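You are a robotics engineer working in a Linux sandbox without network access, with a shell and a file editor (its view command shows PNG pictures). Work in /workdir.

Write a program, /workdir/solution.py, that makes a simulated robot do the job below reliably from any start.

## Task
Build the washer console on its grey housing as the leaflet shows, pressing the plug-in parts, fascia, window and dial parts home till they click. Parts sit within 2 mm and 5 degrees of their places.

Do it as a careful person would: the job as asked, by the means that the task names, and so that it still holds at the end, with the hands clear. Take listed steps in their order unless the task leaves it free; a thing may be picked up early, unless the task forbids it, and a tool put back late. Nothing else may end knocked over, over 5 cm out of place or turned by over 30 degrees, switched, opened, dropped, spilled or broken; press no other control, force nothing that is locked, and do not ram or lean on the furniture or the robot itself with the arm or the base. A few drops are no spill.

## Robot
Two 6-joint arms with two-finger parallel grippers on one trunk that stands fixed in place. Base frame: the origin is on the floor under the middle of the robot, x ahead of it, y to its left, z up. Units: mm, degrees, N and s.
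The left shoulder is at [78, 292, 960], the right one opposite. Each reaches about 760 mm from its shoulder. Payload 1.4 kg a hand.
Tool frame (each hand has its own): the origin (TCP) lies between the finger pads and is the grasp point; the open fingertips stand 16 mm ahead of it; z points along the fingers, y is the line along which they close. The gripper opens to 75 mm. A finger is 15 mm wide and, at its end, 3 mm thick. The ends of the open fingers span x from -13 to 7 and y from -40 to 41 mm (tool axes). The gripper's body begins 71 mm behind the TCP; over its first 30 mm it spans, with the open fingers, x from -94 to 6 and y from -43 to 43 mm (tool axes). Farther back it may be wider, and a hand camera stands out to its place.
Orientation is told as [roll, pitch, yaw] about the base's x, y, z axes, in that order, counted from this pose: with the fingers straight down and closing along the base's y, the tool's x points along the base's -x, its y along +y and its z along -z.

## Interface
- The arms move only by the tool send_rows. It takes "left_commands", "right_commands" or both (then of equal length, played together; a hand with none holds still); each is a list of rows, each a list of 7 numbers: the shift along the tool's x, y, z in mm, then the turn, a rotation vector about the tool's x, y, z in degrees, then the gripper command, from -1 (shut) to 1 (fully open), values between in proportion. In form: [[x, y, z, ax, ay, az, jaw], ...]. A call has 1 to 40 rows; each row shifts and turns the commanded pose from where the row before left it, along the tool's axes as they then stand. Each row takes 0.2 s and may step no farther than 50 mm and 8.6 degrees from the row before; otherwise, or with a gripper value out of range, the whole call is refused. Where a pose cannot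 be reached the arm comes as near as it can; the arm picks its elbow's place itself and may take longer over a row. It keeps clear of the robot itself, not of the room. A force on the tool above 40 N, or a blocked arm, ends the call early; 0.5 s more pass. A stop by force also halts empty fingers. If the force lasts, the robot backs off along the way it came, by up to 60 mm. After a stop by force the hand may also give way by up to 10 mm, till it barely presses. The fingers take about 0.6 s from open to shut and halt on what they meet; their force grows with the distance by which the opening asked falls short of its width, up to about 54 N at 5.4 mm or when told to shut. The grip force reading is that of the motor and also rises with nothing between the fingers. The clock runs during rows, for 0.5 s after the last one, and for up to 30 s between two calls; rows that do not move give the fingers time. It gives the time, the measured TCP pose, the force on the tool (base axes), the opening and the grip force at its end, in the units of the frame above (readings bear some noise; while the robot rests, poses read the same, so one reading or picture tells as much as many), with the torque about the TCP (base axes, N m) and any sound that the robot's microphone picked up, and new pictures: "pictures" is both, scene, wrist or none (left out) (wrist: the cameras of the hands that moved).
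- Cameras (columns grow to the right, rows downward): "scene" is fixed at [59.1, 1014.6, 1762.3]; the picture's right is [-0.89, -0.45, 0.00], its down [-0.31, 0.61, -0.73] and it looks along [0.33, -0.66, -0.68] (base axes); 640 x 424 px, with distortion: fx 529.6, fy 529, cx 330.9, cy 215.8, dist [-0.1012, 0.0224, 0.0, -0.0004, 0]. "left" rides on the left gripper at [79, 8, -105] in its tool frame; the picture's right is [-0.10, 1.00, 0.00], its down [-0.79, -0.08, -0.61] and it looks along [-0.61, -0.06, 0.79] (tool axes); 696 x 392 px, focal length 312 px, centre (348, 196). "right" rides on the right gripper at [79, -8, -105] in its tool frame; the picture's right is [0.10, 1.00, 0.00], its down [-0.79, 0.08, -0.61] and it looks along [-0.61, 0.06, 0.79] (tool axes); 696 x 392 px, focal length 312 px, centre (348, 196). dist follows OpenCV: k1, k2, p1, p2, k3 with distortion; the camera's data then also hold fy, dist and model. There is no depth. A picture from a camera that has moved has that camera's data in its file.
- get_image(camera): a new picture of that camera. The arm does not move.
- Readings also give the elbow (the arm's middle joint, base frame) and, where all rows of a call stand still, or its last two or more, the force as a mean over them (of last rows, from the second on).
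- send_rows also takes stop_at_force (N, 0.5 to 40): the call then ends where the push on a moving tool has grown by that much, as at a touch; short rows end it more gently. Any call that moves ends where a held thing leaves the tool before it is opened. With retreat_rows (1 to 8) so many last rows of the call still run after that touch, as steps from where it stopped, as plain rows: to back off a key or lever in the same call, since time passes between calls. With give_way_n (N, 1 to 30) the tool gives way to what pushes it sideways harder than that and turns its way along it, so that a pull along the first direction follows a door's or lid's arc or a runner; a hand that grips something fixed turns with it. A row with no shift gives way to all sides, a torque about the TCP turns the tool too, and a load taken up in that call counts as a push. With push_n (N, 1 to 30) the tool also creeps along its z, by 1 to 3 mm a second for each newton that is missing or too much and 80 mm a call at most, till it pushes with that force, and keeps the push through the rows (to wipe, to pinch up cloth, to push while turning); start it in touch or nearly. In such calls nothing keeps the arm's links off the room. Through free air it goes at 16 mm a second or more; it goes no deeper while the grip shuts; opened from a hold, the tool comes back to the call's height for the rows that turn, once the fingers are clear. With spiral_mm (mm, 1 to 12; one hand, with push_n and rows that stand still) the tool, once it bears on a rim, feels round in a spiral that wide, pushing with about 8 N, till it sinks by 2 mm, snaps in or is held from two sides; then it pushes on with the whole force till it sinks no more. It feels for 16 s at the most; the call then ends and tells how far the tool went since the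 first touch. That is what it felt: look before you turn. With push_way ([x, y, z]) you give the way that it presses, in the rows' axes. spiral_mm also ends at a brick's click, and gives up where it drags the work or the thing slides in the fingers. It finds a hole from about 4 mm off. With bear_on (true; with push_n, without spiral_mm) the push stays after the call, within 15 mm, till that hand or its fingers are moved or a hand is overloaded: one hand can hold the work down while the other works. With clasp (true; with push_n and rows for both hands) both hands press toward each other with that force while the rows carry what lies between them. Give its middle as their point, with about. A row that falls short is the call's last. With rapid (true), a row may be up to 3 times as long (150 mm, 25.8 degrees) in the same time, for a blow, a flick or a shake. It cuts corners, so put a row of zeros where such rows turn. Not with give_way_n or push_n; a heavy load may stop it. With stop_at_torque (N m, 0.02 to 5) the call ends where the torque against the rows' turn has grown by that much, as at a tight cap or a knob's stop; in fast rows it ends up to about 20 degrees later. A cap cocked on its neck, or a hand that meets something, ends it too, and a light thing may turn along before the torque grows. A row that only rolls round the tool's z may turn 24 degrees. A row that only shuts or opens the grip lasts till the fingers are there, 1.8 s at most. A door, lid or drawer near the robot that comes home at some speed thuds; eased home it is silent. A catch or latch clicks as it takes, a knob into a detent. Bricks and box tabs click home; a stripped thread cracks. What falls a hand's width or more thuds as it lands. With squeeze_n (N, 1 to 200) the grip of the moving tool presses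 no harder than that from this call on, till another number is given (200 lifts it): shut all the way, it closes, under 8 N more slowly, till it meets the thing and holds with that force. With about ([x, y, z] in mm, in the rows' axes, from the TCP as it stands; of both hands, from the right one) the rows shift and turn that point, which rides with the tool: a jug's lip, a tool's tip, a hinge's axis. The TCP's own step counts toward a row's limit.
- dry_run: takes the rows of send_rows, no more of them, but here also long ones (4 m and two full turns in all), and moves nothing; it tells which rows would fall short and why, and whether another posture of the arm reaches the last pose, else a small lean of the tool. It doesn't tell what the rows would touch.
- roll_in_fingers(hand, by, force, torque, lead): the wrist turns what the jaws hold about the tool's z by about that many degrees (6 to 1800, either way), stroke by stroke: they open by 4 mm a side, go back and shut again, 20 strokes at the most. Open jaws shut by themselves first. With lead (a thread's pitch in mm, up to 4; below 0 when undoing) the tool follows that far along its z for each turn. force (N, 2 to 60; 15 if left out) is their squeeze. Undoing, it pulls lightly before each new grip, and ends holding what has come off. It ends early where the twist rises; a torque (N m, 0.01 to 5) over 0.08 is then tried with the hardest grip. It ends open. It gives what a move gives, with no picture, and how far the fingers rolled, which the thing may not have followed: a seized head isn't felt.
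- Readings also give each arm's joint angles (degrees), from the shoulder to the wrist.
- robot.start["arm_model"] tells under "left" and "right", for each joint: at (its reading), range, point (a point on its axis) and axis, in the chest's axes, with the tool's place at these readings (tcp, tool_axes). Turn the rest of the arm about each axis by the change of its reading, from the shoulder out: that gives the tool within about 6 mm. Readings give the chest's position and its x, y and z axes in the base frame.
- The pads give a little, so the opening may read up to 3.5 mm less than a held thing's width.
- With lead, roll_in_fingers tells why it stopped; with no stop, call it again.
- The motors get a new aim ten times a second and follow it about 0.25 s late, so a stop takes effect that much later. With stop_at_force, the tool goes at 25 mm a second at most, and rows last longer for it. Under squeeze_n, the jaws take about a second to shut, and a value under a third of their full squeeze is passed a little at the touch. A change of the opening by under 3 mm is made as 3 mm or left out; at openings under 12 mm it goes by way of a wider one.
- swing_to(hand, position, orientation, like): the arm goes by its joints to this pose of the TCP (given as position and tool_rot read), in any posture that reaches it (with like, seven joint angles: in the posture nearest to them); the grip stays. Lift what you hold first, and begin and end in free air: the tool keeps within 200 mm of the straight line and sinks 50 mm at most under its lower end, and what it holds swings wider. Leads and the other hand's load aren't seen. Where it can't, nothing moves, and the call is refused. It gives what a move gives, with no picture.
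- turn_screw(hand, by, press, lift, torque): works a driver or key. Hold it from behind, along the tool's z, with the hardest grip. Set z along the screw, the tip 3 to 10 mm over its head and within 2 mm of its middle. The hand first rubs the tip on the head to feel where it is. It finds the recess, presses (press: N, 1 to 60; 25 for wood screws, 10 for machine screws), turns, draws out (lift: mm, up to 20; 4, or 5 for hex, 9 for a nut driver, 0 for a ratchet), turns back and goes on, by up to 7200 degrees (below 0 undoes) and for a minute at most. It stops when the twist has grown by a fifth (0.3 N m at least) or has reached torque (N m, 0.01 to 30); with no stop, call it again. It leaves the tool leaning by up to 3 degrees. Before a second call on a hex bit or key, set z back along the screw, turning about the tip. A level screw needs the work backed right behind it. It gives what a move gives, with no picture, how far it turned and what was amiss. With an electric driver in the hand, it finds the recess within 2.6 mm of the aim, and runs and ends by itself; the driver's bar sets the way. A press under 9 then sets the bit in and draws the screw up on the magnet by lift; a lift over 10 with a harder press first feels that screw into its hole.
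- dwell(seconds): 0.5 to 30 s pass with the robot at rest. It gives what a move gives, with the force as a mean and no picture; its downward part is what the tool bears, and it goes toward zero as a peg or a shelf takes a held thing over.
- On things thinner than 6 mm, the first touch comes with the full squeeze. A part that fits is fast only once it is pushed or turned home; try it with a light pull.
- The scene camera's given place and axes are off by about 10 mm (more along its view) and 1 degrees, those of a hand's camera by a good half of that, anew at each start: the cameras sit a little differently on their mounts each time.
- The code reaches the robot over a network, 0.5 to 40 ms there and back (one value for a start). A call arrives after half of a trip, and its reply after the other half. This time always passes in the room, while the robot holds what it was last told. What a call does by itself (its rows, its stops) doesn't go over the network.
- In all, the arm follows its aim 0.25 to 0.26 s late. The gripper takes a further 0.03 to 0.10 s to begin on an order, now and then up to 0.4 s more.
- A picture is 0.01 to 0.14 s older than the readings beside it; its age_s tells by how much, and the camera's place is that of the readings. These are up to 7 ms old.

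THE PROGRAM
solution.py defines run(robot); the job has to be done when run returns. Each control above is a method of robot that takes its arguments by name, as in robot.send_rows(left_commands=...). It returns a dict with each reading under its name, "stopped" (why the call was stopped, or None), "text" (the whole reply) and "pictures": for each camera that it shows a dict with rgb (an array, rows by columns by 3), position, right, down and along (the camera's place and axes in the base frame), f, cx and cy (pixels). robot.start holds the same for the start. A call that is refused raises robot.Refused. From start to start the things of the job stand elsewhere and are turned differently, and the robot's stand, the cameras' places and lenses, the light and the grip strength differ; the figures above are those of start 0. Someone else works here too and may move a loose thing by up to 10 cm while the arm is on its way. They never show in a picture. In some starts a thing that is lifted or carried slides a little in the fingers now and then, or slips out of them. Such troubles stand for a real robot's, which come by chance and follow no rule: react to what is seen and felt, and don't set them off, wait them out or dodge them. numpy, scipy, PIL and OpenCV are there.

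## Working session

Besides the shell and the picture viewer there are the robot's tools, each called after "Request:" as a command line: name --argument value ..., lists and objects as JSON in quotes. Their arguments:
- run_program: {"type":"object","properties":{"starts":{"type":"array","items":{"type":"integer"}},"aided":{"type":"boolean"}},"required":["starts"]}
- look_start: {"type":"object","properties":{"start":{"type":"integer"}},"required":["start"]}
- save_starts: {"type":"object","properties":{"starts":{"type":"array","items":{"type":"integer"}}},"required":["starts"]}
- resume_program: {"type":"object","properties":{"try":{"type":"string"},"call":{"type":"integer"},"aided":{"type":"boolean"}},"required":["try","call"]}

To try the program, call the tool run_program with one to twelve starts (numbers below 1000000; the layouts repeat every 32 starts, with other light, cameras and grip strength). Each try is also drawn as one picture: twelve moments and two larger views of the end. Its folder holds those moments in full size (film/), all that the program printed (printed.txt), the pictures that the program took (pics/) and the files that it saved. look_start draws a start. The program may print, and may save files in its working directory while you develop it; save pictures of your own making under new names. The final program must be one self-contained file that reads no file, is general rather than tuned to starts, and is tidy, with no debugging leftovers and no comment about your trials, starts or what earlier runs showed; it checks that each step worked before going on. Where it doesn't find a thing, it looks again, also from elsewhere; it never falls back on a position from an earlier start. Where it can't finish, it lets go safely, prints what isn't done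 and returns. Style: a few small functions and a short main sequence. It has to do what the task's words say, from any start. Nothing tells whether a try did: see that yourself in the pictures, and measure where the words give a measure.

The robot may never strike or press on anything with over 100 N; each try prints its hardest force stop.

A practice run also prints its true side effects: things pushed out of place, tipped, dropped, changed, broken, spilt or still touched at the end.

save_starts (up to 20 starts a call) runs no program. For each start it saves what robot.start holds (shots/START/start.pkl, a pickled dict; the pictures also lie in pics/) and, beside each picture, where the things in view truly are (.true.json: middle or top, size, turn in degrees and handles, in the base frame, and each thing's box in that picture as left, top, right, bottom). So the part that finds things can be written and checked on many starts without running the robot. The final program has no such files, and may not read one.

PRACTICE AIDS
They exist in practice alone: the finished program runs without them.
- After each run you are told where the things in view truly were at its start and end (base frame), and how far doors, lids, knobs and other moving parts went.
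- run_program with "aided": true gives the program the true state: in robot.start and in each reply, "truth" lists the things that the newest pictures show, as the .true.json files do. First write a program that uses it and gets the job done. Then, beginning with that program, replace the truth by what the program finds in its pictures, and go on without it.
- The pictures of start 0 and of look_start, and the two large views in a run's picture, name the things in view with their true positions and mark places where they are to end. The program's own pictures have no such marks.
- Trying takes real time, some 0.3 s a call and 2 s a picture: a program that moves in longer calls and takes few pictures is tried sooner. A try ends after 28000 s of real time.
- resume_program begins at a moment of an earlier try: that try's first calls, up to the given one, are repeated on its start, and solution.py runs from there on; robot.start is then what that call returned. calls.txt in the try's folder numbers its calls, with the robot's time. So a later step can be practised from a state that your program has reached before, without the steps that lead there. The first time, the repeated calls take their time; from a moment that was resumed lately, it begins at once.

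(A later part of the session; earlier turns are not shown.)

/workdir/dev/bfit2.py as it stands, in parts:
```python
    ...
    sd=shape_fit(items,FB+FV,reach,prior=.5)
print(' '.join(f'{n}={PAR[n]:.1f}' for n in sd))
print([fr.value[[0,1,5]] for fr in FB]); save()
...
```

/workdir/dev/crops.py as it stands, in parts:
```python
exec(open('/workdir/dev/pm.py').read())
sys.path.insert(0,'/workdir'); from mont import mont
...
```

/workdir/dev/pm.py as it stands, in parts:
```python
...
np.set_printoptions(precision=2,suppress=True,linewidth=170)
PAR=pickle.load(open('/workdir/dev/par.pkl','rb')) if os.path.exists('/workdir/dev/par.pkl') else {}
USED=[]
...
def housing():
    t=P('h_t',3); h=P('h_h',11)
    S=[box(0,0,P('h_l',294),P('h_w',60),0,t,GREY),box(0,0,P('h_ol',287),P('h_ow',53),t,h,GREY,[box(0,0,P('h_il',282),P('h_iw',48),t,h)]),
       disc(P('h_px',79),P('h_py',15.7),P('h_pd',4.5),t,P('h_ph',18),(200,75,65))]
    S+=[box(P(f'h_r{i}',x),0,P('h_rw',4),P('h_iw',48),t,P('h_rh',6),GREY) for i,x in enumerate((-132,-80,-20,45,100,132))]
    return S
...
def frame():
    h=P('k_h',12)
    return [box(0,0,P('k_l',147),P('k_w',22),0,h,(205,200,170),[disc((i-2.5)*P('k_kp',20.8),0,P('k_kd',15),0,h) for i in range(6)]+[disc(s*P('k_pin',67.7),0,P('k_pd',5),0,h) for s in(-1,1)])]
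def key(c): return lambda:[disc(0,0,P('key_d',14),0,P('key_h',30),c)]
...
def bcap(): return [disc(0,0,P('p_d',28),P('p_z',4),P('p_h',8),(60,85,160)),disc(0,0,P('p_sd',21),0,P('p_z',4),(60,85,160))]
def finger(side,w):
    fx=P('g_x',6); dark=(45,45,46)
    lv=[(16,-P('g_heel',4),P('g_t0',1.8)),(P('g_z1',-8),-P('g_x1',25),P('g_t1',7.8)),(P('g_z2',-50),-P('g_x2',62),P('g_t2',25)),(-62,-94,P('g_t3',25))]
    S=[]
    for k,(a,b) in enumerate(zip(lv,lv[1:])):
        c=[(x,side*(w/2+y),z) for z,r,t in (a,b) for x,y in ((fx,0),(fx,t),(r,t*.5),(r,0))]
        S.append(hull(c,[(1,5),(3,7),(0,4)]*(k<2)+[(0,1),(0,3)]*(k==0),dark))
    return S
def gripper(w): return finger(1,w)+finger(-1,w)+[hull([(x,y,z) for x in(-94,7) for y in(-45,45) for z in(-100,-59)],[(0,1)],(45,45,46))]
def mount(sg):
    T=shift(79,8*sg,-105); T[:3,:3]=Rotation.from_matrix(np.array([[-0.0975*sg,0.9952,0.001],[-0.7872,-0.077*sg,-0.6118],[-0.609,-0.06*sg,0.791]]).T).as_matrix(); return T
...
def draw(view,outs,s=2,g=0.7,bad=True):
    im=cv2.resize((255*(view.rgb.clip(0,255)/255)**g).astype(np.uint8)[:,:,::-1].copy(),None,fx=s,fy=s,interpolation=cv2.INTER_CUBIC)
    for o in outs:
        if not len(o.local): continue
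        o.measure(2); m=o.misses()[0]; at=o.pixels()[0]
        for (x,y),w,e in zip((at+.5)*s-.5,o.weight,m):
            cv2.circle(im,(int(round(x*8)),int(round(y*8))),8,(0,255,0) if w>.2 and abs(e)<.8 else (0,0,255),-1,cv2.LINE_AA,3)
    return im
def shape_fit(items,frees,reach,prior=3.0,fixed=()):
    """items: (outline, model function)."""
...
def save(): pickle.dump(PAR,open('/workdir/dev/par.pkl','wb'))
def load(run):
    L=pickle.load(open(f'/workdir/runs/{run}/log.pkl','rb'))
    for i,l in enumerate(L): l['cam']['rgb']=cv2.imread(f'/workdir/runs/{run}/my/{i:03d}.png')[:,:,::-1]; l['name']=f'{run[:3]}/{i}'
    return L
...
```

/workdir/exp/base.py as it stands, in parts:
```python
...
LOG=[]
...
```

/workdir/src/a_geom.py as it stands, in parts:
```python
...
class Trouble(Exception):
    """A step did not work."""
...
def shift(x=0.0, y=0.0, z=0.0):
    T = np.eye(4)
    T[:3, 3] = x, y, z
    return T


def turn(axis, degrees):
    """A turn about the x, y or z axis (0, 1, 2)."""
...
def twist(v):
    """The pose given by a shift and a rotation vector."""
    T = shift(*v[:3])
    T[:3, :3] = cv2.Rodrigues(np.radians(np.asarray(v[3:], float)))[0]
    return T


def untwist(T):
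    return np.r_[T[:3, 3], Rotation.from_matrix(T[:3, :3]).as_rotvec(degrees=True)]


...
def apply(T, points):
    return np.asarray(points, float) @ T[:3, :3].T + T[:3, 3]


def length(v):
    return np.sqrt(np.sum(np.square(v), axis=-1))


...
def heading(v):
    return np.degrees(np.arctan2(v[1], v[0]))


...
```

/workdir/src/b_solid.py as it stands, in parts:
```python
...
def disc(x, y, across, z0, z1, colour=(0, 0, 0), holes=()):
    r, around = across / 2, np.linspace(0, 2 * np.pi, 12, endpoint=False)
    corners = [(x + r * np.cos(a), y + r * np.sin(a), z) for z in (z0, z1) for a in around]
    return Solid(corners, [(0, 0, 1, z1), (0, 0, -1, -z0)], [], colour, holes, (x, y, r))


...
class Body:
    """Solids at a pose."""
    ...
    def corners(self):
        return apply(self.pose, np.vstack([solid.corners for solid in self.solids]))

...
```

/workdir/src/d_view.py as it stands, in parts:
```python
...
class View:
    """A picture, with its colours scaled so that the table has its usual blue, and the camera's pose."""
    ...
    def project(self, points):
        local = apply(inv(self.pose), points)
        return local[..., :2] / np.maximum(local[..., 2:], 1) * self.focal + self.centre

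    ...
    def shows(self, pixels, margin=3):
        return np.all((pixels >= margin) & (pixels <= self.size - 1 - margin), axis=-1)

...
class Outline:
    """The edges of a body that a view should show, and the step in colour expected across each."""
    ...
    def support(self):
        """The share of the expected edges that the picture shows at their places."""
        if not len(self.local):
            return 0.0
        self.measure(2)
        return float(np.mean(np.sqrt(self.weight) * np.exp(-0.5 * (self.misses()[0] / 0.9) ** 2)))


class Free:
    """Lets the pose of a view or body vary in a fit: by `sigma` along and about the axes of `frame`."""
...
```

View /workdir/v/a.png

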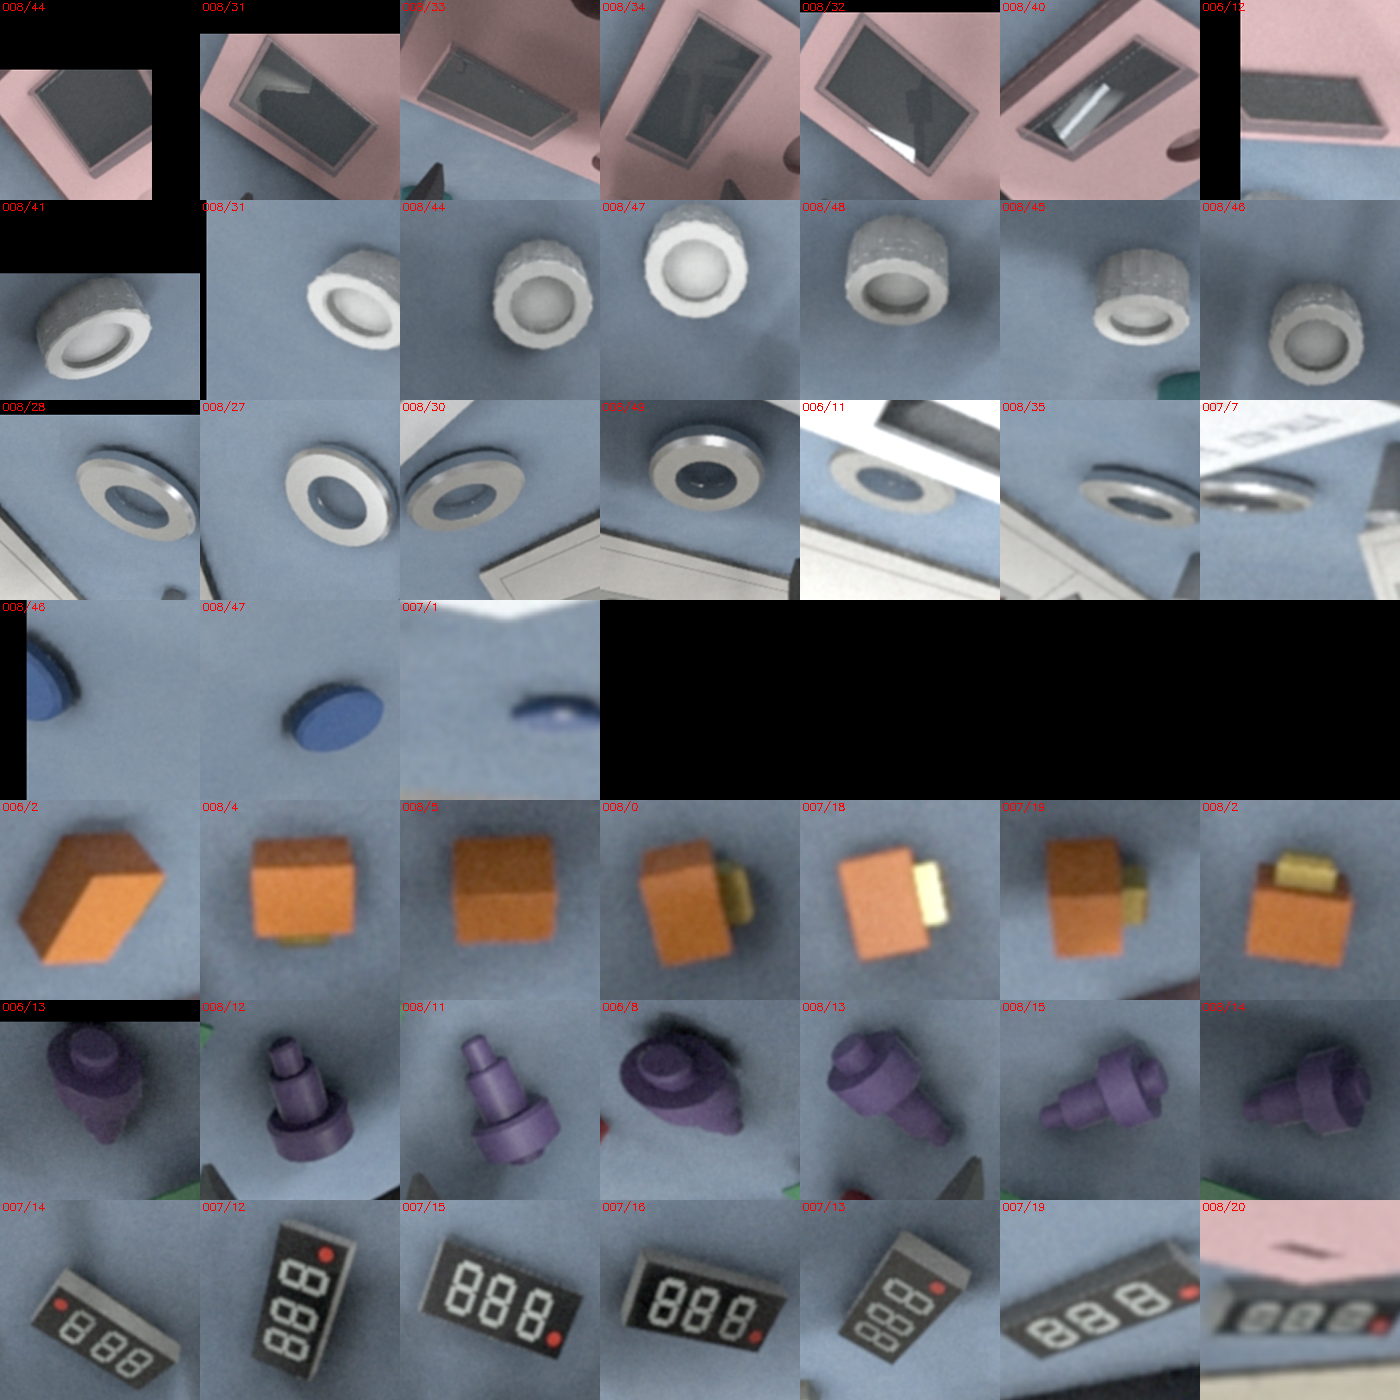

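```bash
cd /workdir; python3 - <<'EOF'
import re,pickle
s=open('dev/pm.py').read()
s=s.replace("enumerate((-132,-80,-20,45,100,132))","enumerate((-135,-85,-35,20,60,110,135))")
s=s.replace("def finger(side,w):","""def window(): return [box(0,0,P('w_l',58),P('w_w',34),P('w_z',3),P('w_h',6),(150,120,125)),box(0,0,P('w_pl',51),P('w_pw',27),0,P('w_z',3),(60,60,62))]
def tray1():
    h=P('t_h',12); z=h-8
    return [box(0,0,P('t_l',150),P('t_w',105),0,h,PINK,[box(-50,P('t_y',-30),P('t_sl',12.5),P('t_sw',7.5),z,h),box(0,P('t_y',-30),P('t_sl',12.5),P('t_sw',7.5),z,h),box(50,P('t_y',-30),P('t_cl',13),P('t_cw',5.5),z,h),
      box(P('t_dx',-30),P('t_dy',31),P('t_dl',28),P('t_dw',5.5),z,h),disc(P('t_zx',50),P('t_zy',25),P('t_zd',8),z,h)])]
def tray2():
    h=P('u_h',12); z=h-8
    return [box(0,0,P('u_l',150),P('u_w',110),0,h,PINK,[disc(P('u_ax',-45),P('u_ay',25),P('u_ad',34),z,h),disc(P('u_bx',-45),P('u_by',-38),P('u_bd',13.5),z,h),disc(P('u_cx',35),P('u_cy',-30),P('u_cd',24),z,h)])]
def finger(side,w):""")
open('dev/pm.py','w').write(s)
P=pickle.load(open('dev/par.pkl','rb'))
for k in list(P):
    if re.match(r'h_r\d',k): del P[k]
pickle.dump(P,open('dev/par.pkl','wb'))
EOF
cat > dev/small.py <<'EOF'
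exec(open('/workdir/dev/pm.py').read())
sys.path.insert(0,'/workdir'); from mont import mont
L=load('006_start1')+load('007_start1')+load('008_start1')
P1=pickle.load(open('dev/poses1.pkl','rb'))
RED=(190,70,65); BLUE=(70,110,190); KG=(135,138,140); KGR=(85,170,100)
FN=[board,housing,fascia,frame,key(RED),key(BLUE),key(KG),key(KG),key(KG),key(KGR),lring,buzzer]
B=[Body(f(),T) for f,T in zip(FN,pickle.load(open('dev/ob1.pkl','rb')))]
VS=[]
for l in L:
    v=View(l['cam'],P1[l['name']]); side=l['side']; sg=1 if side=='left' else -1; v.name=l['name']; del v.rgb
    v.riders=[Body(gripper(l['o'][side+'_grip_width']),inv(mount(sg)))]; VS.append(v)
def lay(f,x,y,yaw,tilt,z=740):
    b=Body(f(),turn(2,yaw)@turn(0,tilt)); c=b.corners(); m=(c.min(0)+c.max(0))/2
    b.pose=shift(x-m[0],y-m[1],z-c[:,2].min())@b.pose; return b
def views(b,n=8):
    p=b.corners().mean(0); vs=[v for v in VS if v.shows(v.project(p),30) and (p-v.pose[:3,3])@v.pose[:3,2]>50 and v.project(p)[1]<200]
    return sorted(vs,key=lambda v:length(p-v.pose[:3,3]))[:n]
def settle(f,x,y,yaws,tilts,z=740,d=(0,)):
    best=None
    for yaw in yaws:
      for t in tilts:
        for dx in d:
          for dy in d:
            b=lay(f,x+dx,y+dy,yaw,t,z); fr=Free(b,np.array([8,8,0,0,0,10.]),shift(*b.corners().mean(0)))
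            for rs in((14,10,8),(6,4,2)):
                outs=[o for o in(Outline(v,b) for v in views(b,5)) if len(o.local)]; fit(outs,[fr],rs)
            s=np.mean([o.support() for o in outs])
            if best is None or s>best[0]: best=(s,b,yaw,t)
    print(f.__name__,round(best[0],2),best[2:],best[1].corners().mean(0)); return best[1]
N=[(relay,settle(relay,611,236,[-3],[90,-90])),(relay,settle(relay,321,203,[-22],[90,-90])),(capac,settle(capac,207,57,[56],[90,-90])),
 (display,settle(display,502,404,[-48],[22,-22])),(rotor,settle(rotor,250,-122,range(-40,320,45),[108])),(knob,settle(knob,475,-380,[0],[0],d=(-8,0,8))),(bezel,settle(bezel,605,-85,[0],[0],d=(-10,0,10))),
 (bcap,settle(bcap,615,-350,[0],[0],d=(-15,0,15))),(window,settle(window,371,-296,[-102],[0],749)),(tray1,settle(tray1,420,262,[-90],[0])),(tray2,settle(tray2,352,-262,[-102],[0],d=(-6,6)))]
pickle.dump([b.pose for f,b in N],open('dev/ob2.pkl','wb'))
EOF
time python3 dev/small.py
```

```text
relay 0.32 (-3, 90) [610.44 239.24 747.5 ]
relay 0.5 (-22, 90) [321.18 204.8  747.5 ]
capac 0.29 (56, 90) [205.46  58.58 745.5 ]
display 0.17 (-48, 22) [501.83 401.26 747.24]
rotor 0.14 (50, 108) [ 247.4  -119.5   751.85]
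knob 0.31 (0, 0) [ 462.16 -377.51  750.  ]
bezel 0.35 (0, 0) [581.67 -75.73 744.25]
bcap 0.29 (0, 0) [ 647.34 -359.7   744.  ]
window 0.04 (-102, 0) [ 381.57 -298.56  752.  ]
tray1 0.56 (-90, 0) [420.43 262.17 746.  ]
tray2 0.31 (-102, 0) [ 352.59 -259.32  746.  ]
real	0m5.247s
user	0m4.958s
sys	0m0.471s
```

```bash
cd /workdir; cat > dev/small2.py <<'EOF'
src=open('/workdir/dev/small.py').read(); exec(src[:src.index('N=[(relay')])
F2=[relay,relay,capac,display,rotor,knob,bezel,bcap,window,tray1,tray2]
N=[Body(f(),T) for f,T in zip(F2,pickle.load(open('dev/ob2.pkl','rb')))]
if len(sys.argv)>2:
    N[8]=lay(window,371,-296,-102,0,749)
FN+=F2; B+=N
def fz(i): return [2,2,1,5,5,3.] if i in(15,16) else [2,2,0,0,0,3.] if i>=12 else [.3,.3,0,0,0,.3]
FB=[Free(b,np.array(fz(i)),shift(*b.corners().mean(0))) for i,b in enumerate(B)]
FV=[Free(v,np.array([1,1,1,.3,.3,.3])) for v in VS]
for reach in eval(sys.argv[1]):
    for b,f in zip(B,FN): b.solids=f()
    items=[]
    for v in VS:
        for b,f in zip(B,FN):
            if length(b.pose[:3,3]-v.pose[:3,3])<300:
                o=Outline(v,b,[c for c in B if c is not b and length(c.pose[:3,3]-b.pose[:3,3])<200])
                if len(o.local)>3: items.append((o,f))
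    sd=shape_fit(items,FB+FV,reach,prior=.6)
print(' '.join(f'{n}={PAR[n]:.1f}' for n in sd if n[:2] not in('b_','f_','k_')))
for b,f in list(zip(B,FN))[12:]: print(f.__name__,b.pose[:3,3],b.pose[:3,2],round(heading(b.pose[:3,0]),1),b.corners()[:,2].min().round(1))
save(); pickle.dump({v.name:v.pose for v in VS},open('dev/poses1.pkl','wb')); pickle.dump([b.pose for b in B[:12]],open('dev/ob1.pkl','wb')); pickle.dump([b.pose for b in B[12:]],open('dev/ob2.pkl','wb'))
rows=[]; LL={l['name']:l for l in L}
for i in (12,14,15,16,17,18,19,20,4,11):
    b=B[i]; ims=[]; p=b.corners().mean(0); r=length(b.corners()-p).max()*1.15
    for v in views(b,8)[::2]:
        w=View(LL[v.name]['cam'],v.pose); w.riders=v.riders; h=r*312/((p-v.pose[:3,3])@v.pose[:3,2]); s=100/h
        im=draw(w,[Outline(w,b,[c for c in B if c is not b])],s); c=(w.project(p)+.5)*s
        ims.append(cv2.getRectSubPix(im,(200,200),tuple(c)))
    rows.append(np.hstack(ims+[np.zeros((200,200,3),np.uint8)]*(4-len(ims))))
cv2.imwrite('v/a.png',np.hstack([np.vstack(rows[:5]),np.vstack(rows[5:])]))
EOF
time python3 dev/small2.py "(8,8,7,6,5,4,4,3,3,2)" 1
```

```text
median miss 0.356 max step 1.97
median miss 0.337 max step 1.86
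median miss 0.328 max step 1.63
median miss 0.318 max step 1.68
median miss 0.307 max step 1.36
median miss 0.293 max step 0.65
median miss 0.284 max step 0.28
median miss 0.277 max step 0.39
median miss 0.27 max step 0.4
median miss 0.264 max step 0.2
h_t=3.7 h_h=11.4 h_l=293.9 h_w=60.2 h_ol=288.3 h_ow=54.3 h_il=282.0 h_iw=47.9 h_px=79.1 h_py=16.1 h_pd=4.7 h_ph=16.2 h_r0=-135.1 h_rw=4.1 h_rh=7.3 h_r1=-85.1 h_r2=-35.1 h_r3=20.0 h_r4=60.0 h_r5=110.0 h_r6=135.1 key_d=13.7 key_h=27.8 r_l=18.9 r_w=13.9 r_p=5.5 r_h=19.4 r_pl=10.7 r_pw=2.7 t_h=12.5 t_l=150.2 t_w=104.2 t_y=-30.0 t_sl=12.2 t_sw=7.1 t_cl=13.3 t_cw=5.1 t_dx=-30.0 t_dy=31.0 t_dl=27.5 t_dw=5.5 t_zx=50.0 t_zy=25.0 t_zd=8.0 o_z1=5.5 o_z2=16.8 o_z3=33.5 o_z4=42.3 o_d0=10.5 o_d1=25.0 o_d2=13.9 o_d3=9.0 c_l=18.0 c_w=9.8 c_p=4.7 c_h=18.7 c_pl=12.1 c_pw=2.4 w_l=58.0 w_w=33.8 w_z=5.3 w_h=8.8 w_pl=50.9 w_pw=26.5 u_h=12.4 u_l=155.8 u_w=116.0 u_ax=-39.9 u_ay=29.9 u_ad=32.8 u_bx=-39.9 u_by=-33.0 u_bd=13.1 u_cx=40.0 u_cy=-32.9 u_cd=22.8 z_d=13.7 z_p=5.5 z_h=15.2 z_pd=6.6 e_d=42.1 e_z=5.3 e_h=9.5 e_i=24.5 e_sd=29.0 d_l=49.9 d_w=22.8 d_p=8.8 d_h=13.7 d_py=0.0 d_pl=25.0 d_pw=4.0 n_d=33.5 n_h=17.9 n_i=21.9 n_z=13.7 l_d=41.0 l_h=21.6 l_i=25.6 p_d=28.9 p_z=3.8 p_h=7.8 p_sd=21.0
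relay [610.82 246.41 747.5 ] [-0.04 -1.   -0.  ] -2.3 740.6
relay [324.2  211.66 747.5 ] [-0.38 -0.92 -0.  ] -22.5 740.6
capac [199.33  62.32 745.5 ] [ 0.82 -0.57 -0.  ] 55.5 740.6
display [502.6  405.14 741.24] [-0.21 -0.34  0.92] -44.9 739.2
rotor [ 233.98 -108.61  755.79] [ 0.73 -0.61 -0.31] 49.7 738.4
knob [ 461.01 -377.93  740.  ] [-0. -0.  1.] -0.7 740.0
bezel [581.89 -75.47 740.  ] [ 0. -0.  1.] 4.8 740.0
bcap [ 649.01 -361.21  740.  ] [-0.  0.  1.] -1.4 740.0
window [ 371.3  -295.59  749.  ] [0. 0. 1.] -101.6 749.0
tray1 [419.88 261.96 740.  ] [-0. -0.  1.] -90.0 740.0
tray2 [ 349.38 -253.49  740.  ] [0. 0. 1.] -101.6 740.0
real	1m50.083s
user	2m26.673s
sys	0m0.633s
```

View /workdir/v/a.png

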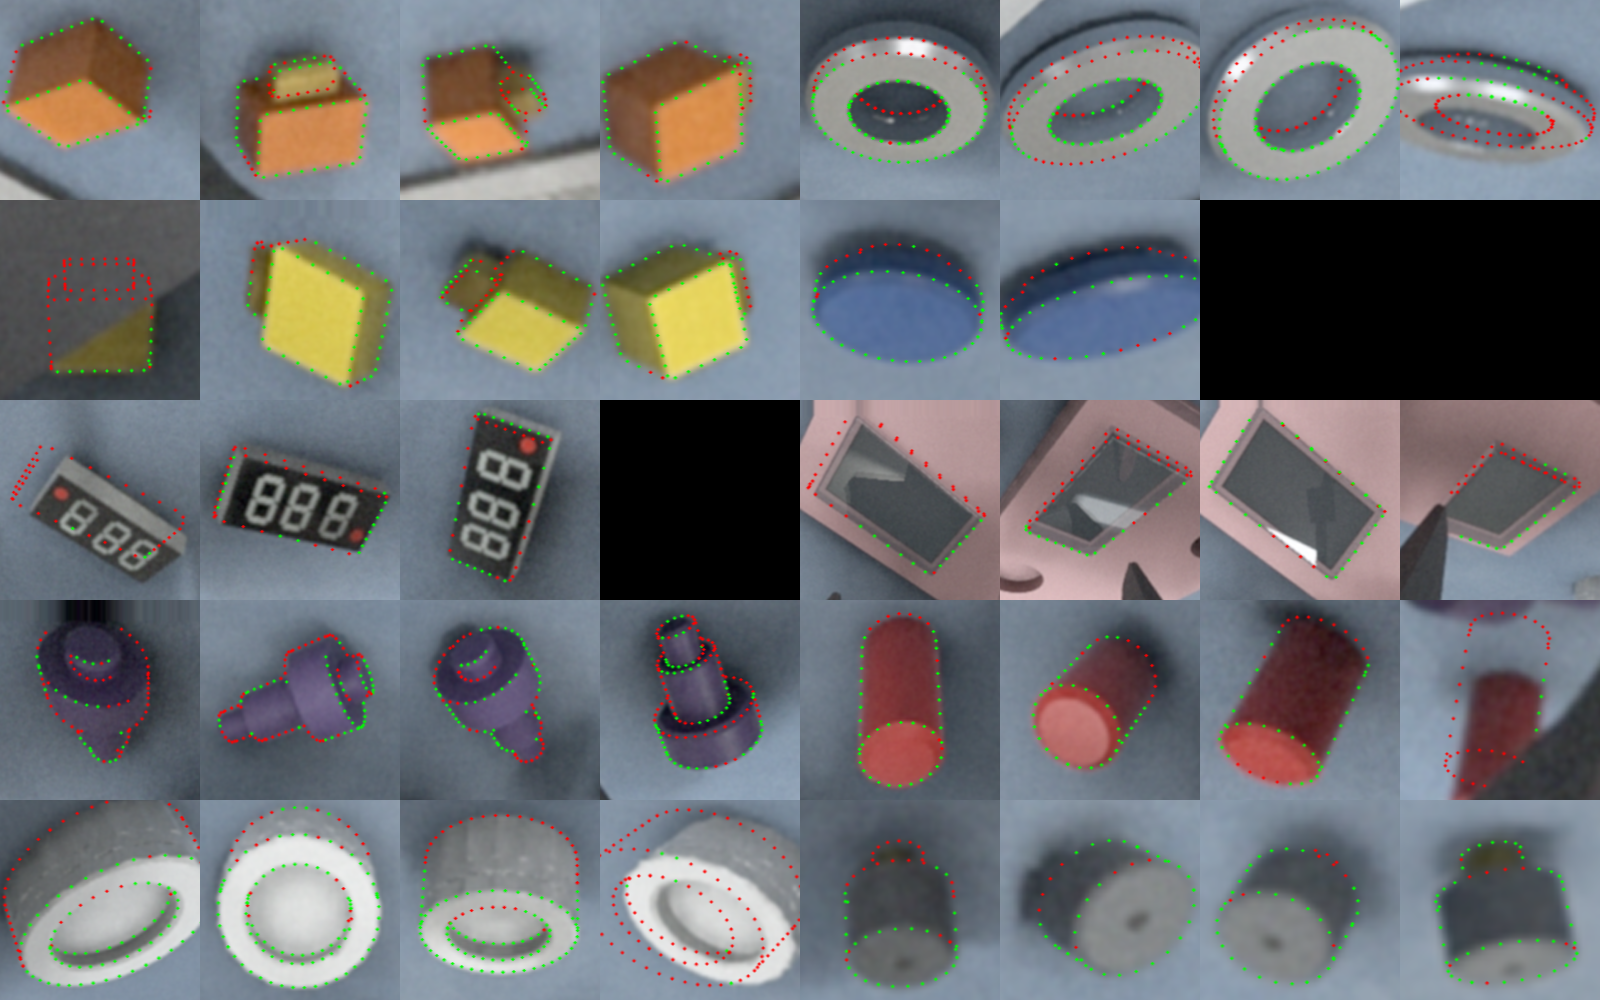

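```bash
cd /workdir; cat > src/e_arm.py <<'EOF'


# ---------------------------------------------------------------- the arms

LOW, HIGH = np.array([-148, -88, 2, -88, 2, -118]), np.array([173, 118, 175, 88, 178, 118])
DOWN = np.diag([-1.0, 1, -1, 1])
WRIST_TO_TCP = np.array([44, 0, 166.3])
PLAY = 0.15


def links(sign, q):
    """The frames of shoulder, elbow, wrist, hand and tool. `sign` is 1 for the left arm, -1 for the right."""
    shoulder = shift(60, 300 * sign, 960) @ turn(2, -sign * q[0]) @ shift(20) @ turn(1, q[1])
    elbow = shoulder @ shift(z=264) @ turn(1, q[2] - 90)
    wrist = elbow @ shift(245, 0, 60) @ turn(1, q[3] - 90)
    hand = wrist @ shift(z=-74) @ turn(0, sign * (q[4] - 90)) @ turn(2, sign * q[5])
    return np.array([shoulder, elbow, wrist, hand, hand @ DOWN @ shift(*WRIST_TO_TCP)])


def joints(sign, poses):
    """The joint angles for tool poses; nan where they are too far."""
    R = poses[..., :3, :3]
    x, y, z = np.moveaxis(poses[..., :3, 3] - R @ WRIST_TO_TCP - [60, 300 * sign, 960], -1, 0)
    way = np.arctan2(y, x)
    c, s, M = np.cos(way)[..., None], np.sin(way)[..., None], R * [-1, 1, -1]
    ahead, across = c * M[..., 0, :] + s * M[..., 1, :], c * M[..., 1, :] - s * M[..., 0, :]
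    pitch = np.arctan2(ahead[..., 2], M[..., 2, 2])
    out, up = np.hypot(x, y) - 20 + 74 * np.sin(pitch), z + 74 * np.cos(pitch)
    far, forearm = np.hypot(out, up), np.hypot(245, 60)
    with np.errstate(invalid="ignore"):
        inner = np.arccos((264 ** 2 + forearm ** 2 - far ** 2) / (2 * 264 * forearm))
        shoulder = np.arctan2(out, up) - np.arccos((264 ** 2 + far ** 2 - forearm ** 2) / (2 * 264 * far))
    elbow = np.pi - inner + np.arctan2(60, 245)
    return np.degrees(np.stack([-sign * way, shoulder, elbow, pitch - shoulder - elbow + np.pi,
                                np.pi / 2 - sign * np.arcsin(across[..., 2].clip(-1, 1)),
                                sign * np.arctan2(across[..., 0], across[..., 1])], -1))


def between(a, b, step, degrees):
    """Poses on the straight way from a to b, no farther apart than `step` and `degrees`."""
    way = untwist(inv(a) @ b)
    count = int(np.ceil(max(length(way[:3]) / step, length(way[3:]) / degrees, 1e-9)))
    return [a @ twist(way * (i + 1) / count) for i in range(count)]


class Arm:
    """One arm. Its methods take and give true poses: `flaws` turns them into the poses that the robot reads.

    The flaws are the six joints' offsets, the sag of three joints per metre of lever, and the camera's place.
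    """

    def __init__(self, robot, side):
        self.robot, self.side, self.sign = robot, side, 1 if side == "left" else -1
        self.flaws, self.play, self.q, self.trim = np.zeros(15), 0.0, None, np.eye(4)
        self.read(robot.start)
        self.aim, self.jaw = self.told, 1.0

    def read(self, reply):
        self.reply, self.width = reply, reply[self.side + "_grip_width"]
        self.force = np.array(reply[self.side + "_contact_force"])
        self.told = shift(*reply[self.side + "_position"])
        self.told[:3, :3] = Rotation.from_euler("xyz", reply[self.side + "_tool_rot"], degrees=True).as_matrix()
        self.told = self.told @ DOWN
        before, self.q = self.q, joints(self.sign, self.told)
        if before is not None:
            self.play = np.clip(self.play + before[0] - self.q[0], -PLAY, PLAY)

    def bend(self, q):
        """By how much the true joint angles differ from their readings."""
        frames = links(self.sign, q)[:, :3, 3]
        outward = turn(2, -self.sign * q[0])[:3, 0]
        lever = ((frames[3] + frames[4]) / 2 - frames[:3]) @ outward / 1000
        return self.flaws[:6] + np.r_[0, self.flaws[6:9] * lever, 0, 0]

    def mount(self):
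        """The camera's pose in the tool's frame."""
        right, down = np.array([-0.0975 * self.sign, 0.9952, 0.001]), np.array([-0.7872, -0.077 * self.sign, -0.6118])
        T = np.eye(4)
        T[:3, :3] = Rotation.from_matrix(np.c_[right, down, np.cross(right, down)]).as_matrix()
        return shift(79, 8 * self.sign, -105) @ twist(self.flaws[9:]) @ T

    def tool_at(self, q, play):
        return links(self.sign, q + self.bend(q) + [play, 0, 0, 0, 0, 0])[-1]

    def tool(self):
        return self.trim @ self.tool_at(self.q, self.play)

    def as_told(self, pose):
        q = joints(self.sign, inv(self.trim) @ pose)
        if np.isnan(q).any():
            raise Trouble("a pose is out of reach")
        return links(self.sign, q - self.bend(q - self.bend(q)))[-1]

    def rows(self, aims, step=40, degrees=8):
        out, last = [], self.aim
        for aim in aims:
            for pose in between(last, aim, step, degrees):
                out.append([*map(float, untwist(inv(last) @ pose)), self.jaw])
                last = pose
        return out

    def send(self, aims, step=40, degrees=8, **options):
        """Moves through poses as the robot reads them. Gives why it was stopped, or None."""
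        rows = self.rows(aims, step, degrees)
        for first in range(0, len(rows), 40):
            self.read(self.robot.send_rows(**{self.side + "_commands": rows[first:first + 40]}, **options))
            stopped = self.reply["stopped"] or ("out of reach" if "out of reach" in self.reply["text"] else None)
            if stopped:
                self.aim = self.told
                return stopped
        self.aim = self.told if "push_n" in options else aims[-1]
        return None

    def move(self, poses, step=40, **options):
        return self.send([self.as_told(pose) for pose in poses], step, **options)

    def grip(self, width, **options):
        self.jaw = float(np.clip(width / 37.5 - 1, -1, 1))
        self.send([self.aim] * 2, **options)
EOF
cat > exp/h.py <<'EOF'
import pickle,sys
exec(open('/workdir/dev/pm.py').read()); exec(open('/workdir/src/e_arm.py').read())
FL={'left':[0.59,0.8,-1.16,0.8,2.36,2.1, 0,2,3, -2.0,-2.5,-5.1,0.16,0.25,-0.2],'right':[0.34,-1.7,0.9,-2.0,0.28,-0.25, 1.5,3,3, -0.3,2.7,2.9,0.3,-0.4,-0.3]}
if os.path.exists('/workdir/dev/fl1.pkl'): FL=pickle.load(open('/workdir/dev/fl1.pkl','rb'))
def arms(robot):
    A=[Arm(robot,s) for s in('left','right')]
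    for a in A: a.flaws=np.array(FL[a.side],float)
    return A
def hand(p,yaw=0,lean=0,tip=0): return shift(*p)@turn(2,yaw)@turn(1,-lean)@DOWN@shift(z=-tip)
def up(T,h): return shift(z=h)@T
def travel(A,T,z=860):
    A.aim=A.told; a=A.tool(); a=up(a,max(0,z-a[2,3])); b=up(T,max(0,z-T[2,3])); qa,qb=joints(A.sign,a),joints(A.sign,b); n=int(np.abs(qb-qa).max()/6)+1
    mid=[links(A.sign,qa+(qb-qa)*i/n)[-1] for i in range(n+1)]
    r=A.move(mid+[T])
    if r: print('travel stopped',r,A.reply['text'])
def say(A,tag,T=None):
    t=A.tool(); e=(t[:3,3]-T[:3,3]) if T is not None else t[:3,3]
    print(tag,e,'' if T is None else untwist(t@inv(T))[3:],'F',A.force,'w',A.width,A.reply['stopped'] or '',A.reply.get('sound') or A.reply.get('sounds') or '')
def truth(A,name,cam=None):
    r=A.robot.get_image(camera=cam or A.side); out=[(t['centre'],t['yaw'],t['tilt']) for t in r['truth'] if name in t['name']]; print('   truth',name,out); return r
EOF
cat > dev/cal1.py <<'EOF'
exec(open('/workdir/exp/h.py').read())
from scipy.optimize import least_squares
L=load('006_start1')+load('007_start1')+load('008_start1'); P1=pickle.load(open('dev/poses1.pkl','rb'))
class R: pass
for side in('left','right'):
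    D=[]; r=R(); r.start=L[0]['o']; A=Arm(r,side)
    for l in L:
        if l['side']==side:
            A.read(l['o']); D.append((A.q,A.play,P1[l['name']],l['name']))
    x0=np.r_[np.zeros(6),1,3,3,{'left':[-2.5,-3.07,-5.13,-.23,.16,-.12],'right':[0.51,1.77,2.17,-.62,-.16,.09]}[side]]
    def res(x):
        A.flaws=x; t=shift(z=130)
        return np.r_[np.ravel([untwist(inv(A.tool_at(q,p)@A.mount()@t)@T@t)*[1,1,1,2,2,2] for q,p,T,n in D]),(x-x0)/np.r_[[3]*6,1,3,3,.5,.5,.5,.3,.3,.3]]
    s=least_squares(res,x0,loss='cauchy'); E=s.fun[:-15].reshape(-1,6)/[1,1,1,2,2,2]; print(side,s.x,np.median(np.abs(E),0)); FL[side]=s.x
    A.flaws=s.x
    for (q,p,T,n),e in zip(D,E):
        if length(e[:3])>2.5: print(n,e); P1[n]=A.tool_at(q,p)@A.mount()
pickle.dump(FL,open('dev/fl1.pkl','wb')); pickle.dump(P1,open('dev/poses1.pkl','wb'))
EOF
python3 dev/cal1.py
cat > solution.py <<'EOF'
exec(open('/workdir/exp/h.py').read())
def run(robot):
    A,B=arms(robot); A.grip(0)
    def touch(T,tag,d=25,way=(0,0,-1),f=6):
        travel(A,T,820); f0=A.force.copy(); r=A.move([shift(*np.array(way)*d)@T],step=3,stop_at_force=f); print(tag,'tip',apply(A.tool(),[0,0,16]),'F',f0,A.force,r); A.aim=A.told; A.move([T])
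    touch(hand((300,380,750),0,0,16),'vertical'); print(A.reply['text'])
    touch(hand((300,400,775),90,-40,16),'lean-40',45)
    touch(hand((420,480,775),20,60,16),'lean60',45)
    touch(hand((410,160,748),0,0,16),'housing push',20,(0,-1,0),15)
    touch(hand((355,300,745),0,0,16),'tray push',20,(1,0,0),15)
    T=hand((410,100,790),0,0,16); travel(A,T); say(A,'arrive',T)
    for i in range(6):
        e=A.tool()[:3,3]-T[:3,3]; A.send([shift(*-e)@A.aim]); say(A,'fix',T)
    for i in range(8):
        T=up(T,-3); e=A.tool()[:3,3]-T[:3,3]; A.send([shift(*-e)@A.aim],step=1); say(A,'glide',T)
    travel(A,hand((300,300,900)))
EOF
```

```text
left [ 0.6   1.01 -1.11  0.68  2.3   2.08 -0.6   1.86  2.92 -2.34 -2.98 -7.85 -0.19 -0.07 -0.2 ] [0.65 0.51 0.49 0.1  0.08 0.1 ]
006/14 [ 2.52 -6.05  7.11 -4.56 -2.5  -0.36]
006/15 [-3.42  7.54 13.38 -0.12 -0.32  0.24]
007/9 [  2.15  -9.6  -17.7   -0.15  -0.26  -0.85]
007/11 [-1.51 -1.   -2.02  0.33 -0.1  -0.01]
007/12 [-2.08  1.23  1.86 -0.23 -0.36 -0.28]
007/13 [-2.68  0.4   1.59  0.02  0.03 -0.35]
007/14 [ 3.82  6.05 12.61 -4.49 -0.64  2.16]
007/15 [ 0.31 -2.64 -1.27  0.06 -1.75 -0.77]
007/16 [-1.39 -0.86 -4.32  0.57  0.02  0.2 ]
008/8 [ 2.36 -0.94  3.95 -1.98 -2.75 -1.21]
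right [ 0.24 -1.64  1.15 -2.11  0.15 -0.73  1.72  2.56 -1.39  0.42  1.86  1.07 -0.55 -0.25  0.01] [0.44 0.49 0.64 0.26 0.13 0.1 ]
008/10 [ 0.3  -0.75  2.79 -0.45 -0.28  0.  ]
008/15 [ 0.4  -0.23  3.07 -0.53 -0.28  0.04]
008/24 [ 0.22 -1.97 -1.56 -0.21  0.15  0.17]
008/25 [-0.15 -3.11 -1.8  -0.27 -0.22 -0.13]
008/31 [-0.69 -0.51  4.67  0.16  2.08  0.12]
008/38 [ 0.35 -2.64  0.3   0.17  0.39  0.33]
008/42 [-2.36  0.31  1.26  0.26 -0.11  0.09]
```

Request:
run_program --starts '[1]' --aided true

```text
start 1: the program ran to its end; ended at 55 s after 32 calls; force stops 0; side effects: none; picture: runs/012_start1/film.png
truly, at the start (base frame, mm): console housing middle [410.0, 0.0, 749.0], turned -90.0 degrees; circuit board middle [315.0, 0.0, 763.0], turned -90.0 degrees; key frame middle [540.0, 266.0, 746.0], turned -105.0 degrees; red push key middle [243.0, -179.0, 755.0], turned 113.0 degrees; blue push key middle [218.0, -269.0, 755.0], turned -95.0 degrees; grey push key middle [586.0, 17.0, 755.0], turned -54.0 degrees; grey push key middle [207.0, 159.0, 755.0], turned 65.0 degrees; grey push key middle [255.0, 19.0, 755.0], turned -30.0 degrees; green push key middle [359.0, -21.0, 755.0], turned 96.0 degrees; light ring middle [534.0, -303.0, 751.0], turned 24.0 degrees; console fascia middle [490.0, -14.0, 756.0], turned -89.0 degrees; relay middle [611.0, 236.0, 747.0], turned -3.0 degrees; relay middle [321.0, 203.0, 747.0], turned -22.0 degrees; film capacitor middle [207.0, 57.0, 745.0], turned 56.0 degrees; buzzer middle [588.0, 78.0, 748.0], turned -117.0 degrees; time display middle [502.0, 404.0, 746.0], turned -48.0 degrees
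truly, at the end (base frame, mm): console housing middle [410.0, -1.0, 749.0], turned -90.0 degrees; circuit board middle [315.0, 0.0, 763.0], turned -90.0 degrees; key frame middle [540.0, 266.0, 746.0], turned -105.0 degrees; red push key middle [243.0, -179.0, 755.0], turned 113.0 degrees; blue push key middle [218.0, -269.0, 755.0], turned -95.0 degrees; grey push key middle [586.0, 17.0, 755.0], turned -54.0 degrees; grey push key middle [207.0, 159.0, 755.0], turned 65.0 degrees; grey push key middle [255.0, 19.0, 755.0], turned -30.0 degrees; green push key middle [359.0, -21.0, 755.0], turned 96.0 degrees; light ring middle [534.0, -303.0, 751.0], turned 24.0 degrees; console fascia middle [490.0, -14.0, 756.0], turned -89.0 degrees; relay middle [611.0, 236.0, 747.0], turned -3.0 degrees; relay middle [321.0, 203.0, 747.0], turned -22.0 degrees; film capacitor middle [207.0, 57.0, 745.0], turned 56.0 degrees; buzzer middle [588.0, 78.0, 748.0], turned -117.0 degrees; time display middle [502.0, 404.0, 746.0], turned -48.0 degrees
ow lies on the row's line, as far along as the tool got
clock: 6.6
left_position: [298.8, 376.4, 764.8]
left_tool_rot: [-2.2, -1.0, -1.4]
left_contact_force: [-0.4, -0.3, -0.2]
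left_wrist_torque: [0.01, -0.01, 0.05]
left_grip_width: 0.0
left_grip_force: 34.6
left_joint angles: [-16.2, 24.7, 0.0, 129.4, 25.6, 87.6, -17.6]
left_elbow: [185.0, 335.9, 1200.0]
right_position: [363.9, -236.6, 953.0]
right_tool_rot: [0.2, 0.3, -0.2]
right_contact_force: [0.1, 0.6, 0.3]
right_wrist_torque: [-0.01, 0.0, 0.0]
right_grip_width: 75.0
right_grip_force: 0.0
right_joint angles: [10.2, 18.3, 0.0, 89.4, 72.5, 89.7, 10.4]
right_elbow: [161.0, -281.9, 1211.1]
left joints allow a turn about the tool's z of: [100.0, -140.0]
chest position: [0.0, 0.1, 959.9]
chest axes: [[1.0, 0.0, 0.0], [0.0, 1.0, 0.0], [0.0, 0.0, 1.0]]
lean-40 tip [301.14 400.49 747.81] F [-0.4  0.   0.8] [-0.5  0.3  0.7] stopped in row 13 (left hand): the force on the tool changed by as much as was asked; the commanded pose now lies on the row's line, as far along as the tool got
lean60 tip [418.39 480.84 757.58] F [-0.9 -0.3  1.3] [0.3 0.3 0.8] stopped in row 8 (left hand): the force on the tool changed by as much as was asked; the commanded pose now lies on the row's line, as far along as the tool got
housing push tip [409.37 144.71 750.39] F [ 0.7 -0.1  0.3] [1.5 0.2 0.7] None
tray push tip [360.44 300.13 746.81] F [-1.  -1.1  0.7] [-2.7  0.4  1.8] None
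arrive [ 7.44 -2.69  2.01] [-0.51 -2.49 -0.17] F [-1.1  1.1  1.3] w 0.0  
fix [-1.96  2.03 -6.01] [-0.08 -1.63 -0.13] F [ 1.3 -1.7 -0.6] w 0.0  
fix [ 0.54  0.85 -0.52] [-0.19 -1.92 -0.1 ] F [1.3 0.  0.1] w 0.0  
fix [ 0.34  0.12 -0.23] [-0.19 -1.92 -0.06] F [-0.2 -0.5 -0.2] w 0.0  
fix [ 0.54 -0.58  1.16] [-0.29 -2.02 -0.06] F [-0.9  0.9  0.4] w 0.0  
fix [ 0.3  -0.43  1.17] [-0.29 -2.02 -0.1 ] F [ 1.5 -0.3  0.4] w 0.0  
fix [-0.14 -0.2   0.27] [-0.29 -2.02 -0.11] F [ 0.  -0.8 -0.1] w 0.0  
glide [-0.64  0.2   0.77] [-0.29 -2.12 -0.12] F [ 1.3 -0.2  0.2] w 0.0  
glide [ 0.18 -0.26  2.56] [-0.4  -2.31 -0.09] F [-0.5  0.5  0. ] w 0.0  
glide [ 1.8  -1.25  2.03] [-0.61 -2.6  -0.11] F [0.5 0.3 0.6] w 0.0  
glide [ 0.67 -0.49 -1.36] [-0.51 -2.51 -0.15] F [ 0.5 -0.3  0.2] w 0.0  
glide [-1.09  0.28 -0.86] [-0.51 -2.41 -0.17] F [0.3 0.  0.8] w 0.0  
glide [-1.22  0.52  0.75] [-0.41 -2.32 -0.18] F [-0.2 -0.7 -0.2] w 0.0  
glide [ 1.11 -0.54  0.53] [-0.41 -2.42 -0.19] F [-0.1  0.   0.7] w 0.0  
glide [ 1.25 -0.79  0.71] [-0.51 -2.51 -0.15] F [0.1 0.1 1.2] w 0.0
```

```bash
cd /workdir; cat > solution.py <<'EOF'
exec(open('/workdir/exp/h.py').read())
def run(robot):
    A,B=arms(robot); A.grip(0); LOG=[]
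    def rec(tag): LOG.append((tag,joints(1,A.aim),A.q.copy(),A.force.copy(),np.array(A.reply['left_wrist_torque']),A.aim.copy(),A.told.copy()))
    def J(q): return links(1,q)[-1]
    T=hand((450,470,800),10,10,16); travel(A,T); q0=joints(1,A.aim)
    for d in list(np.arange(0,1.6,.15))+list(np.arange(1.5,-1.6,-.15))+list(np.arange(-1.5,.1,.15)):
        A.send([J(q0+d*np.array([1,1,-1,1,1,1]))]); rec('ramp')
    rng=np.random.default_rng(1)
    for amp,n,hold in((1.0,8,1),(1.0,8,2),(.8,14,2),(1.2,16,1)):
      for k in range(6):
        q=q0+rng.normal(size=6)*.7; A.send([J(q)]); rec('plain')
        A.send([J(q+np.array([.5,1,-1,.8,.6,.6])*amp*(1-i/n)*(-1)**i) for i in range(n+1) for h in range(hold)]); rec(f'dith{amp}_{n}_{hold}')
    for T in (hand((330,420,745),0,0,16),hand((560,520,745),20,30,16)):
        travel(A,T,800); a=A.aim
        for d in (0,5,10,15,20,25,30,20,10,0):
            r=A.send([up(a,-d)]+[up(a,-d)]*3,step=4); rec('press')
            if r: print(r); break
        for f in (10,25):
            r=A.send([A.aim]*12,push_n=f,push_way=list(A.aim[:3,:3].T@[0,0,-1])); print(A.reply['text'][:300]); say(A,'pushn',T)
        A.move([up(T,30)]); say(A,'after',up(T,30))
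    pickle.dump(LOG,open('log.pkl','wb'))
EOF
```

```text
(no output)
```

Request:
run_program --starts '[1]' --aided true

```text
start 1: the program ran to its end; ended at 202 s after 121 calls; force stops 0; side effects: none; picture: runs/013_start1/film.png
truly, at the start (base frame, mm): console housing middle [410.0, 0.0, 749.0], turned -90.0 degrees; circuit board middle [315.0, 0.0, 763.0], turned -90.0 degrees; key frame middle [540.0, 266.0, 746.0], turned -105.0 degrees; red push key middle [243.0, -179.0, 755.0], turned 113.0 degrees; blue push key middle [218.0, -269.0, 755.0], turned -95.0 degrees; grey push key middle [586.0, 17.0, 755.0], turned -54.0 degrees; grey push key middle [207.0, 159.0, 755.0], turned 65.0 degrees; grey push key middle [255.0, 19.0, 755.0], turned -30.0 degrees; green push key middle [359.0, -21.0, 755.0], turned 96.0 degrees; light ring middle [534.0, -303.0, 751.0], turned 24.0 degrees; console fascia middle [490.0, -14.0, 756.0], turned -89.0 degrees; relay middle [611.0, 236.0, 747.0], turned -3.0 degrees; relay middle [321.0, 203.0, 747.0], turned -22.0 degrees; film capacitor middle [207.0, 57.0, 745.0], turned 56.0 degrees; buzzer middle [588.0, 78.0, 748.0], turned -117.0 degrees; time display middle [502.0, 404.0, 746.0], turned -48.0 degrees
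truly, at the end (base frame, mm): console housing middle [410.0, 0.0, 749.0], turned -90.0 degrees; circuit board middle [315.0, 0.0, 763.0], turned -90.0 degrees; key frame middle [540.0, 266.0, 746.0], turned -105.0 degrees; red push key middle [243.0, -179.0, 755.0], turned 113.0 degrees; blue push key middle [218.0, -269.0, 755.0], turned -95.0 degrees; grey push key middle [586.0, 17.0, 755.0], turned -54.0 degrees; grey push key middle [207.0, 159.0, 755.0], turned 65.0 degrees; grey push key middle [255.0, 19.0, 755.0], turned -30.0 degrees; green push key middle [359.0, -21.0, 755.0], turned 96.0 degrees; light ring middle [534.0, -303.0, 751.0], turned 24.0 degrees; console fascia middle [490.0, -14.0, 756.0], turned -89.0 degrees; relay middle [611.0, 236.0, 747.0], turned -3.0 degrees; relay middle [321.0, 203.0, 747.0], turned -22.0 degrees; film capacitor middle [207.0, 57.0, 745.0], turned 56.0 degrees; buzzer middle [588.0, 78.0, 748.0], turned -117.0 degrees; time display middle [502.0, 404.0, 746.0], turned -48.0 degrees
clock: 173.8
left_position: [332.3, 420.2, 755.1]
left_tool_rot: [-1.7, -1.8, -1.3]
left_contact_force: [-0.9, -0.6, 10.3]
left_mean force: [-0.27, -0.54, 7.6]
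left_wrist_torque: [0.02, 0.02, 0.01]
left_grip_width: 0.0
left_grip_force: 34.8
left_joint angles: [-21.8, 32.7, 0.0, 118.4, 27.9, 87.7, -2
pushn [ 1.33  2.65 -7.04] [ 0.15 -0.32  0.28] F [-0.9 -0.6 10.3] w 0.0  
clock: 176.7
left_position: [332.1, 420.8, 753.9]
left_tool_rot: [-1.8, -1.1, -1.2]
left_contact_force: [-1.6, -2.6, 25.2]
left_mean force: [-1.58, -1.71, 22.32]
left_wrist_torque: [0.0, -0.18, -0.01]
left_grip_width: 0.0
left_grip_force: 34.6
left_joint angles: [-21.8, 33.5, 0.0, 117.6, 28.6, 87.9,
pushn [ 1.23  3.13 -8.22] [0.08 0.38 0.34] F [-1.6 -2.6 25.2] w 0.0  
after [ -4.77  -0.35 -35.15] [-0.2   0.79  0.01] F [ 0.7  0.4 -0.4] w 0.0  
clock: 198.5
left_position: [557.7, 518.4, 760.2]
left_tool_rot: [-1.2, -32.8, 18.0]
left_contact_force: [-4.3, -2.7, 9.2]
left_mean force: [-3.67, -1.62, 5.57]
left_wrist_torque: [0.0, 0.08, 0.0]
left_grip_width: 0.0
left_grip_force: 34.9
left_joint angles: [-24.7, 54.2, 0.0, 80.0, 13.3, 85.2, -5.7
pushn [ 3.81 -1.74 -3.61] [ 0.27 -1.59 -0.41] F [-4.3 -2.7  9.2] w 0.0  
clock: 201.4
left_position: [558.3, 518.5, 757.8]
left_tool_rot: [-1.4, -32.1, 18.1]
left_contact_force: [-13.8, -6.3, 24.5]
left_mean force: [-12.53, -4.93, 20.13]
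left_wrist_torque: [-0.03, 0.23, 0.0]
left_grip_width: 0.0
left_grip_force: 34.6
left_joint angles: [-24.7, 55.1, 0.0, 78.7, 14.5, 85.1
pushn [ 4.39 -1.66 -5.98] [-0.09 -0.98 -0.41] F [-13.8  -6.3  24.5] w 0.0  
after [  3.82  -1.31 -33.09] [ 0.23 -1.4  -0.16] F [-1.9 -2.   9.1] w 0.0
```

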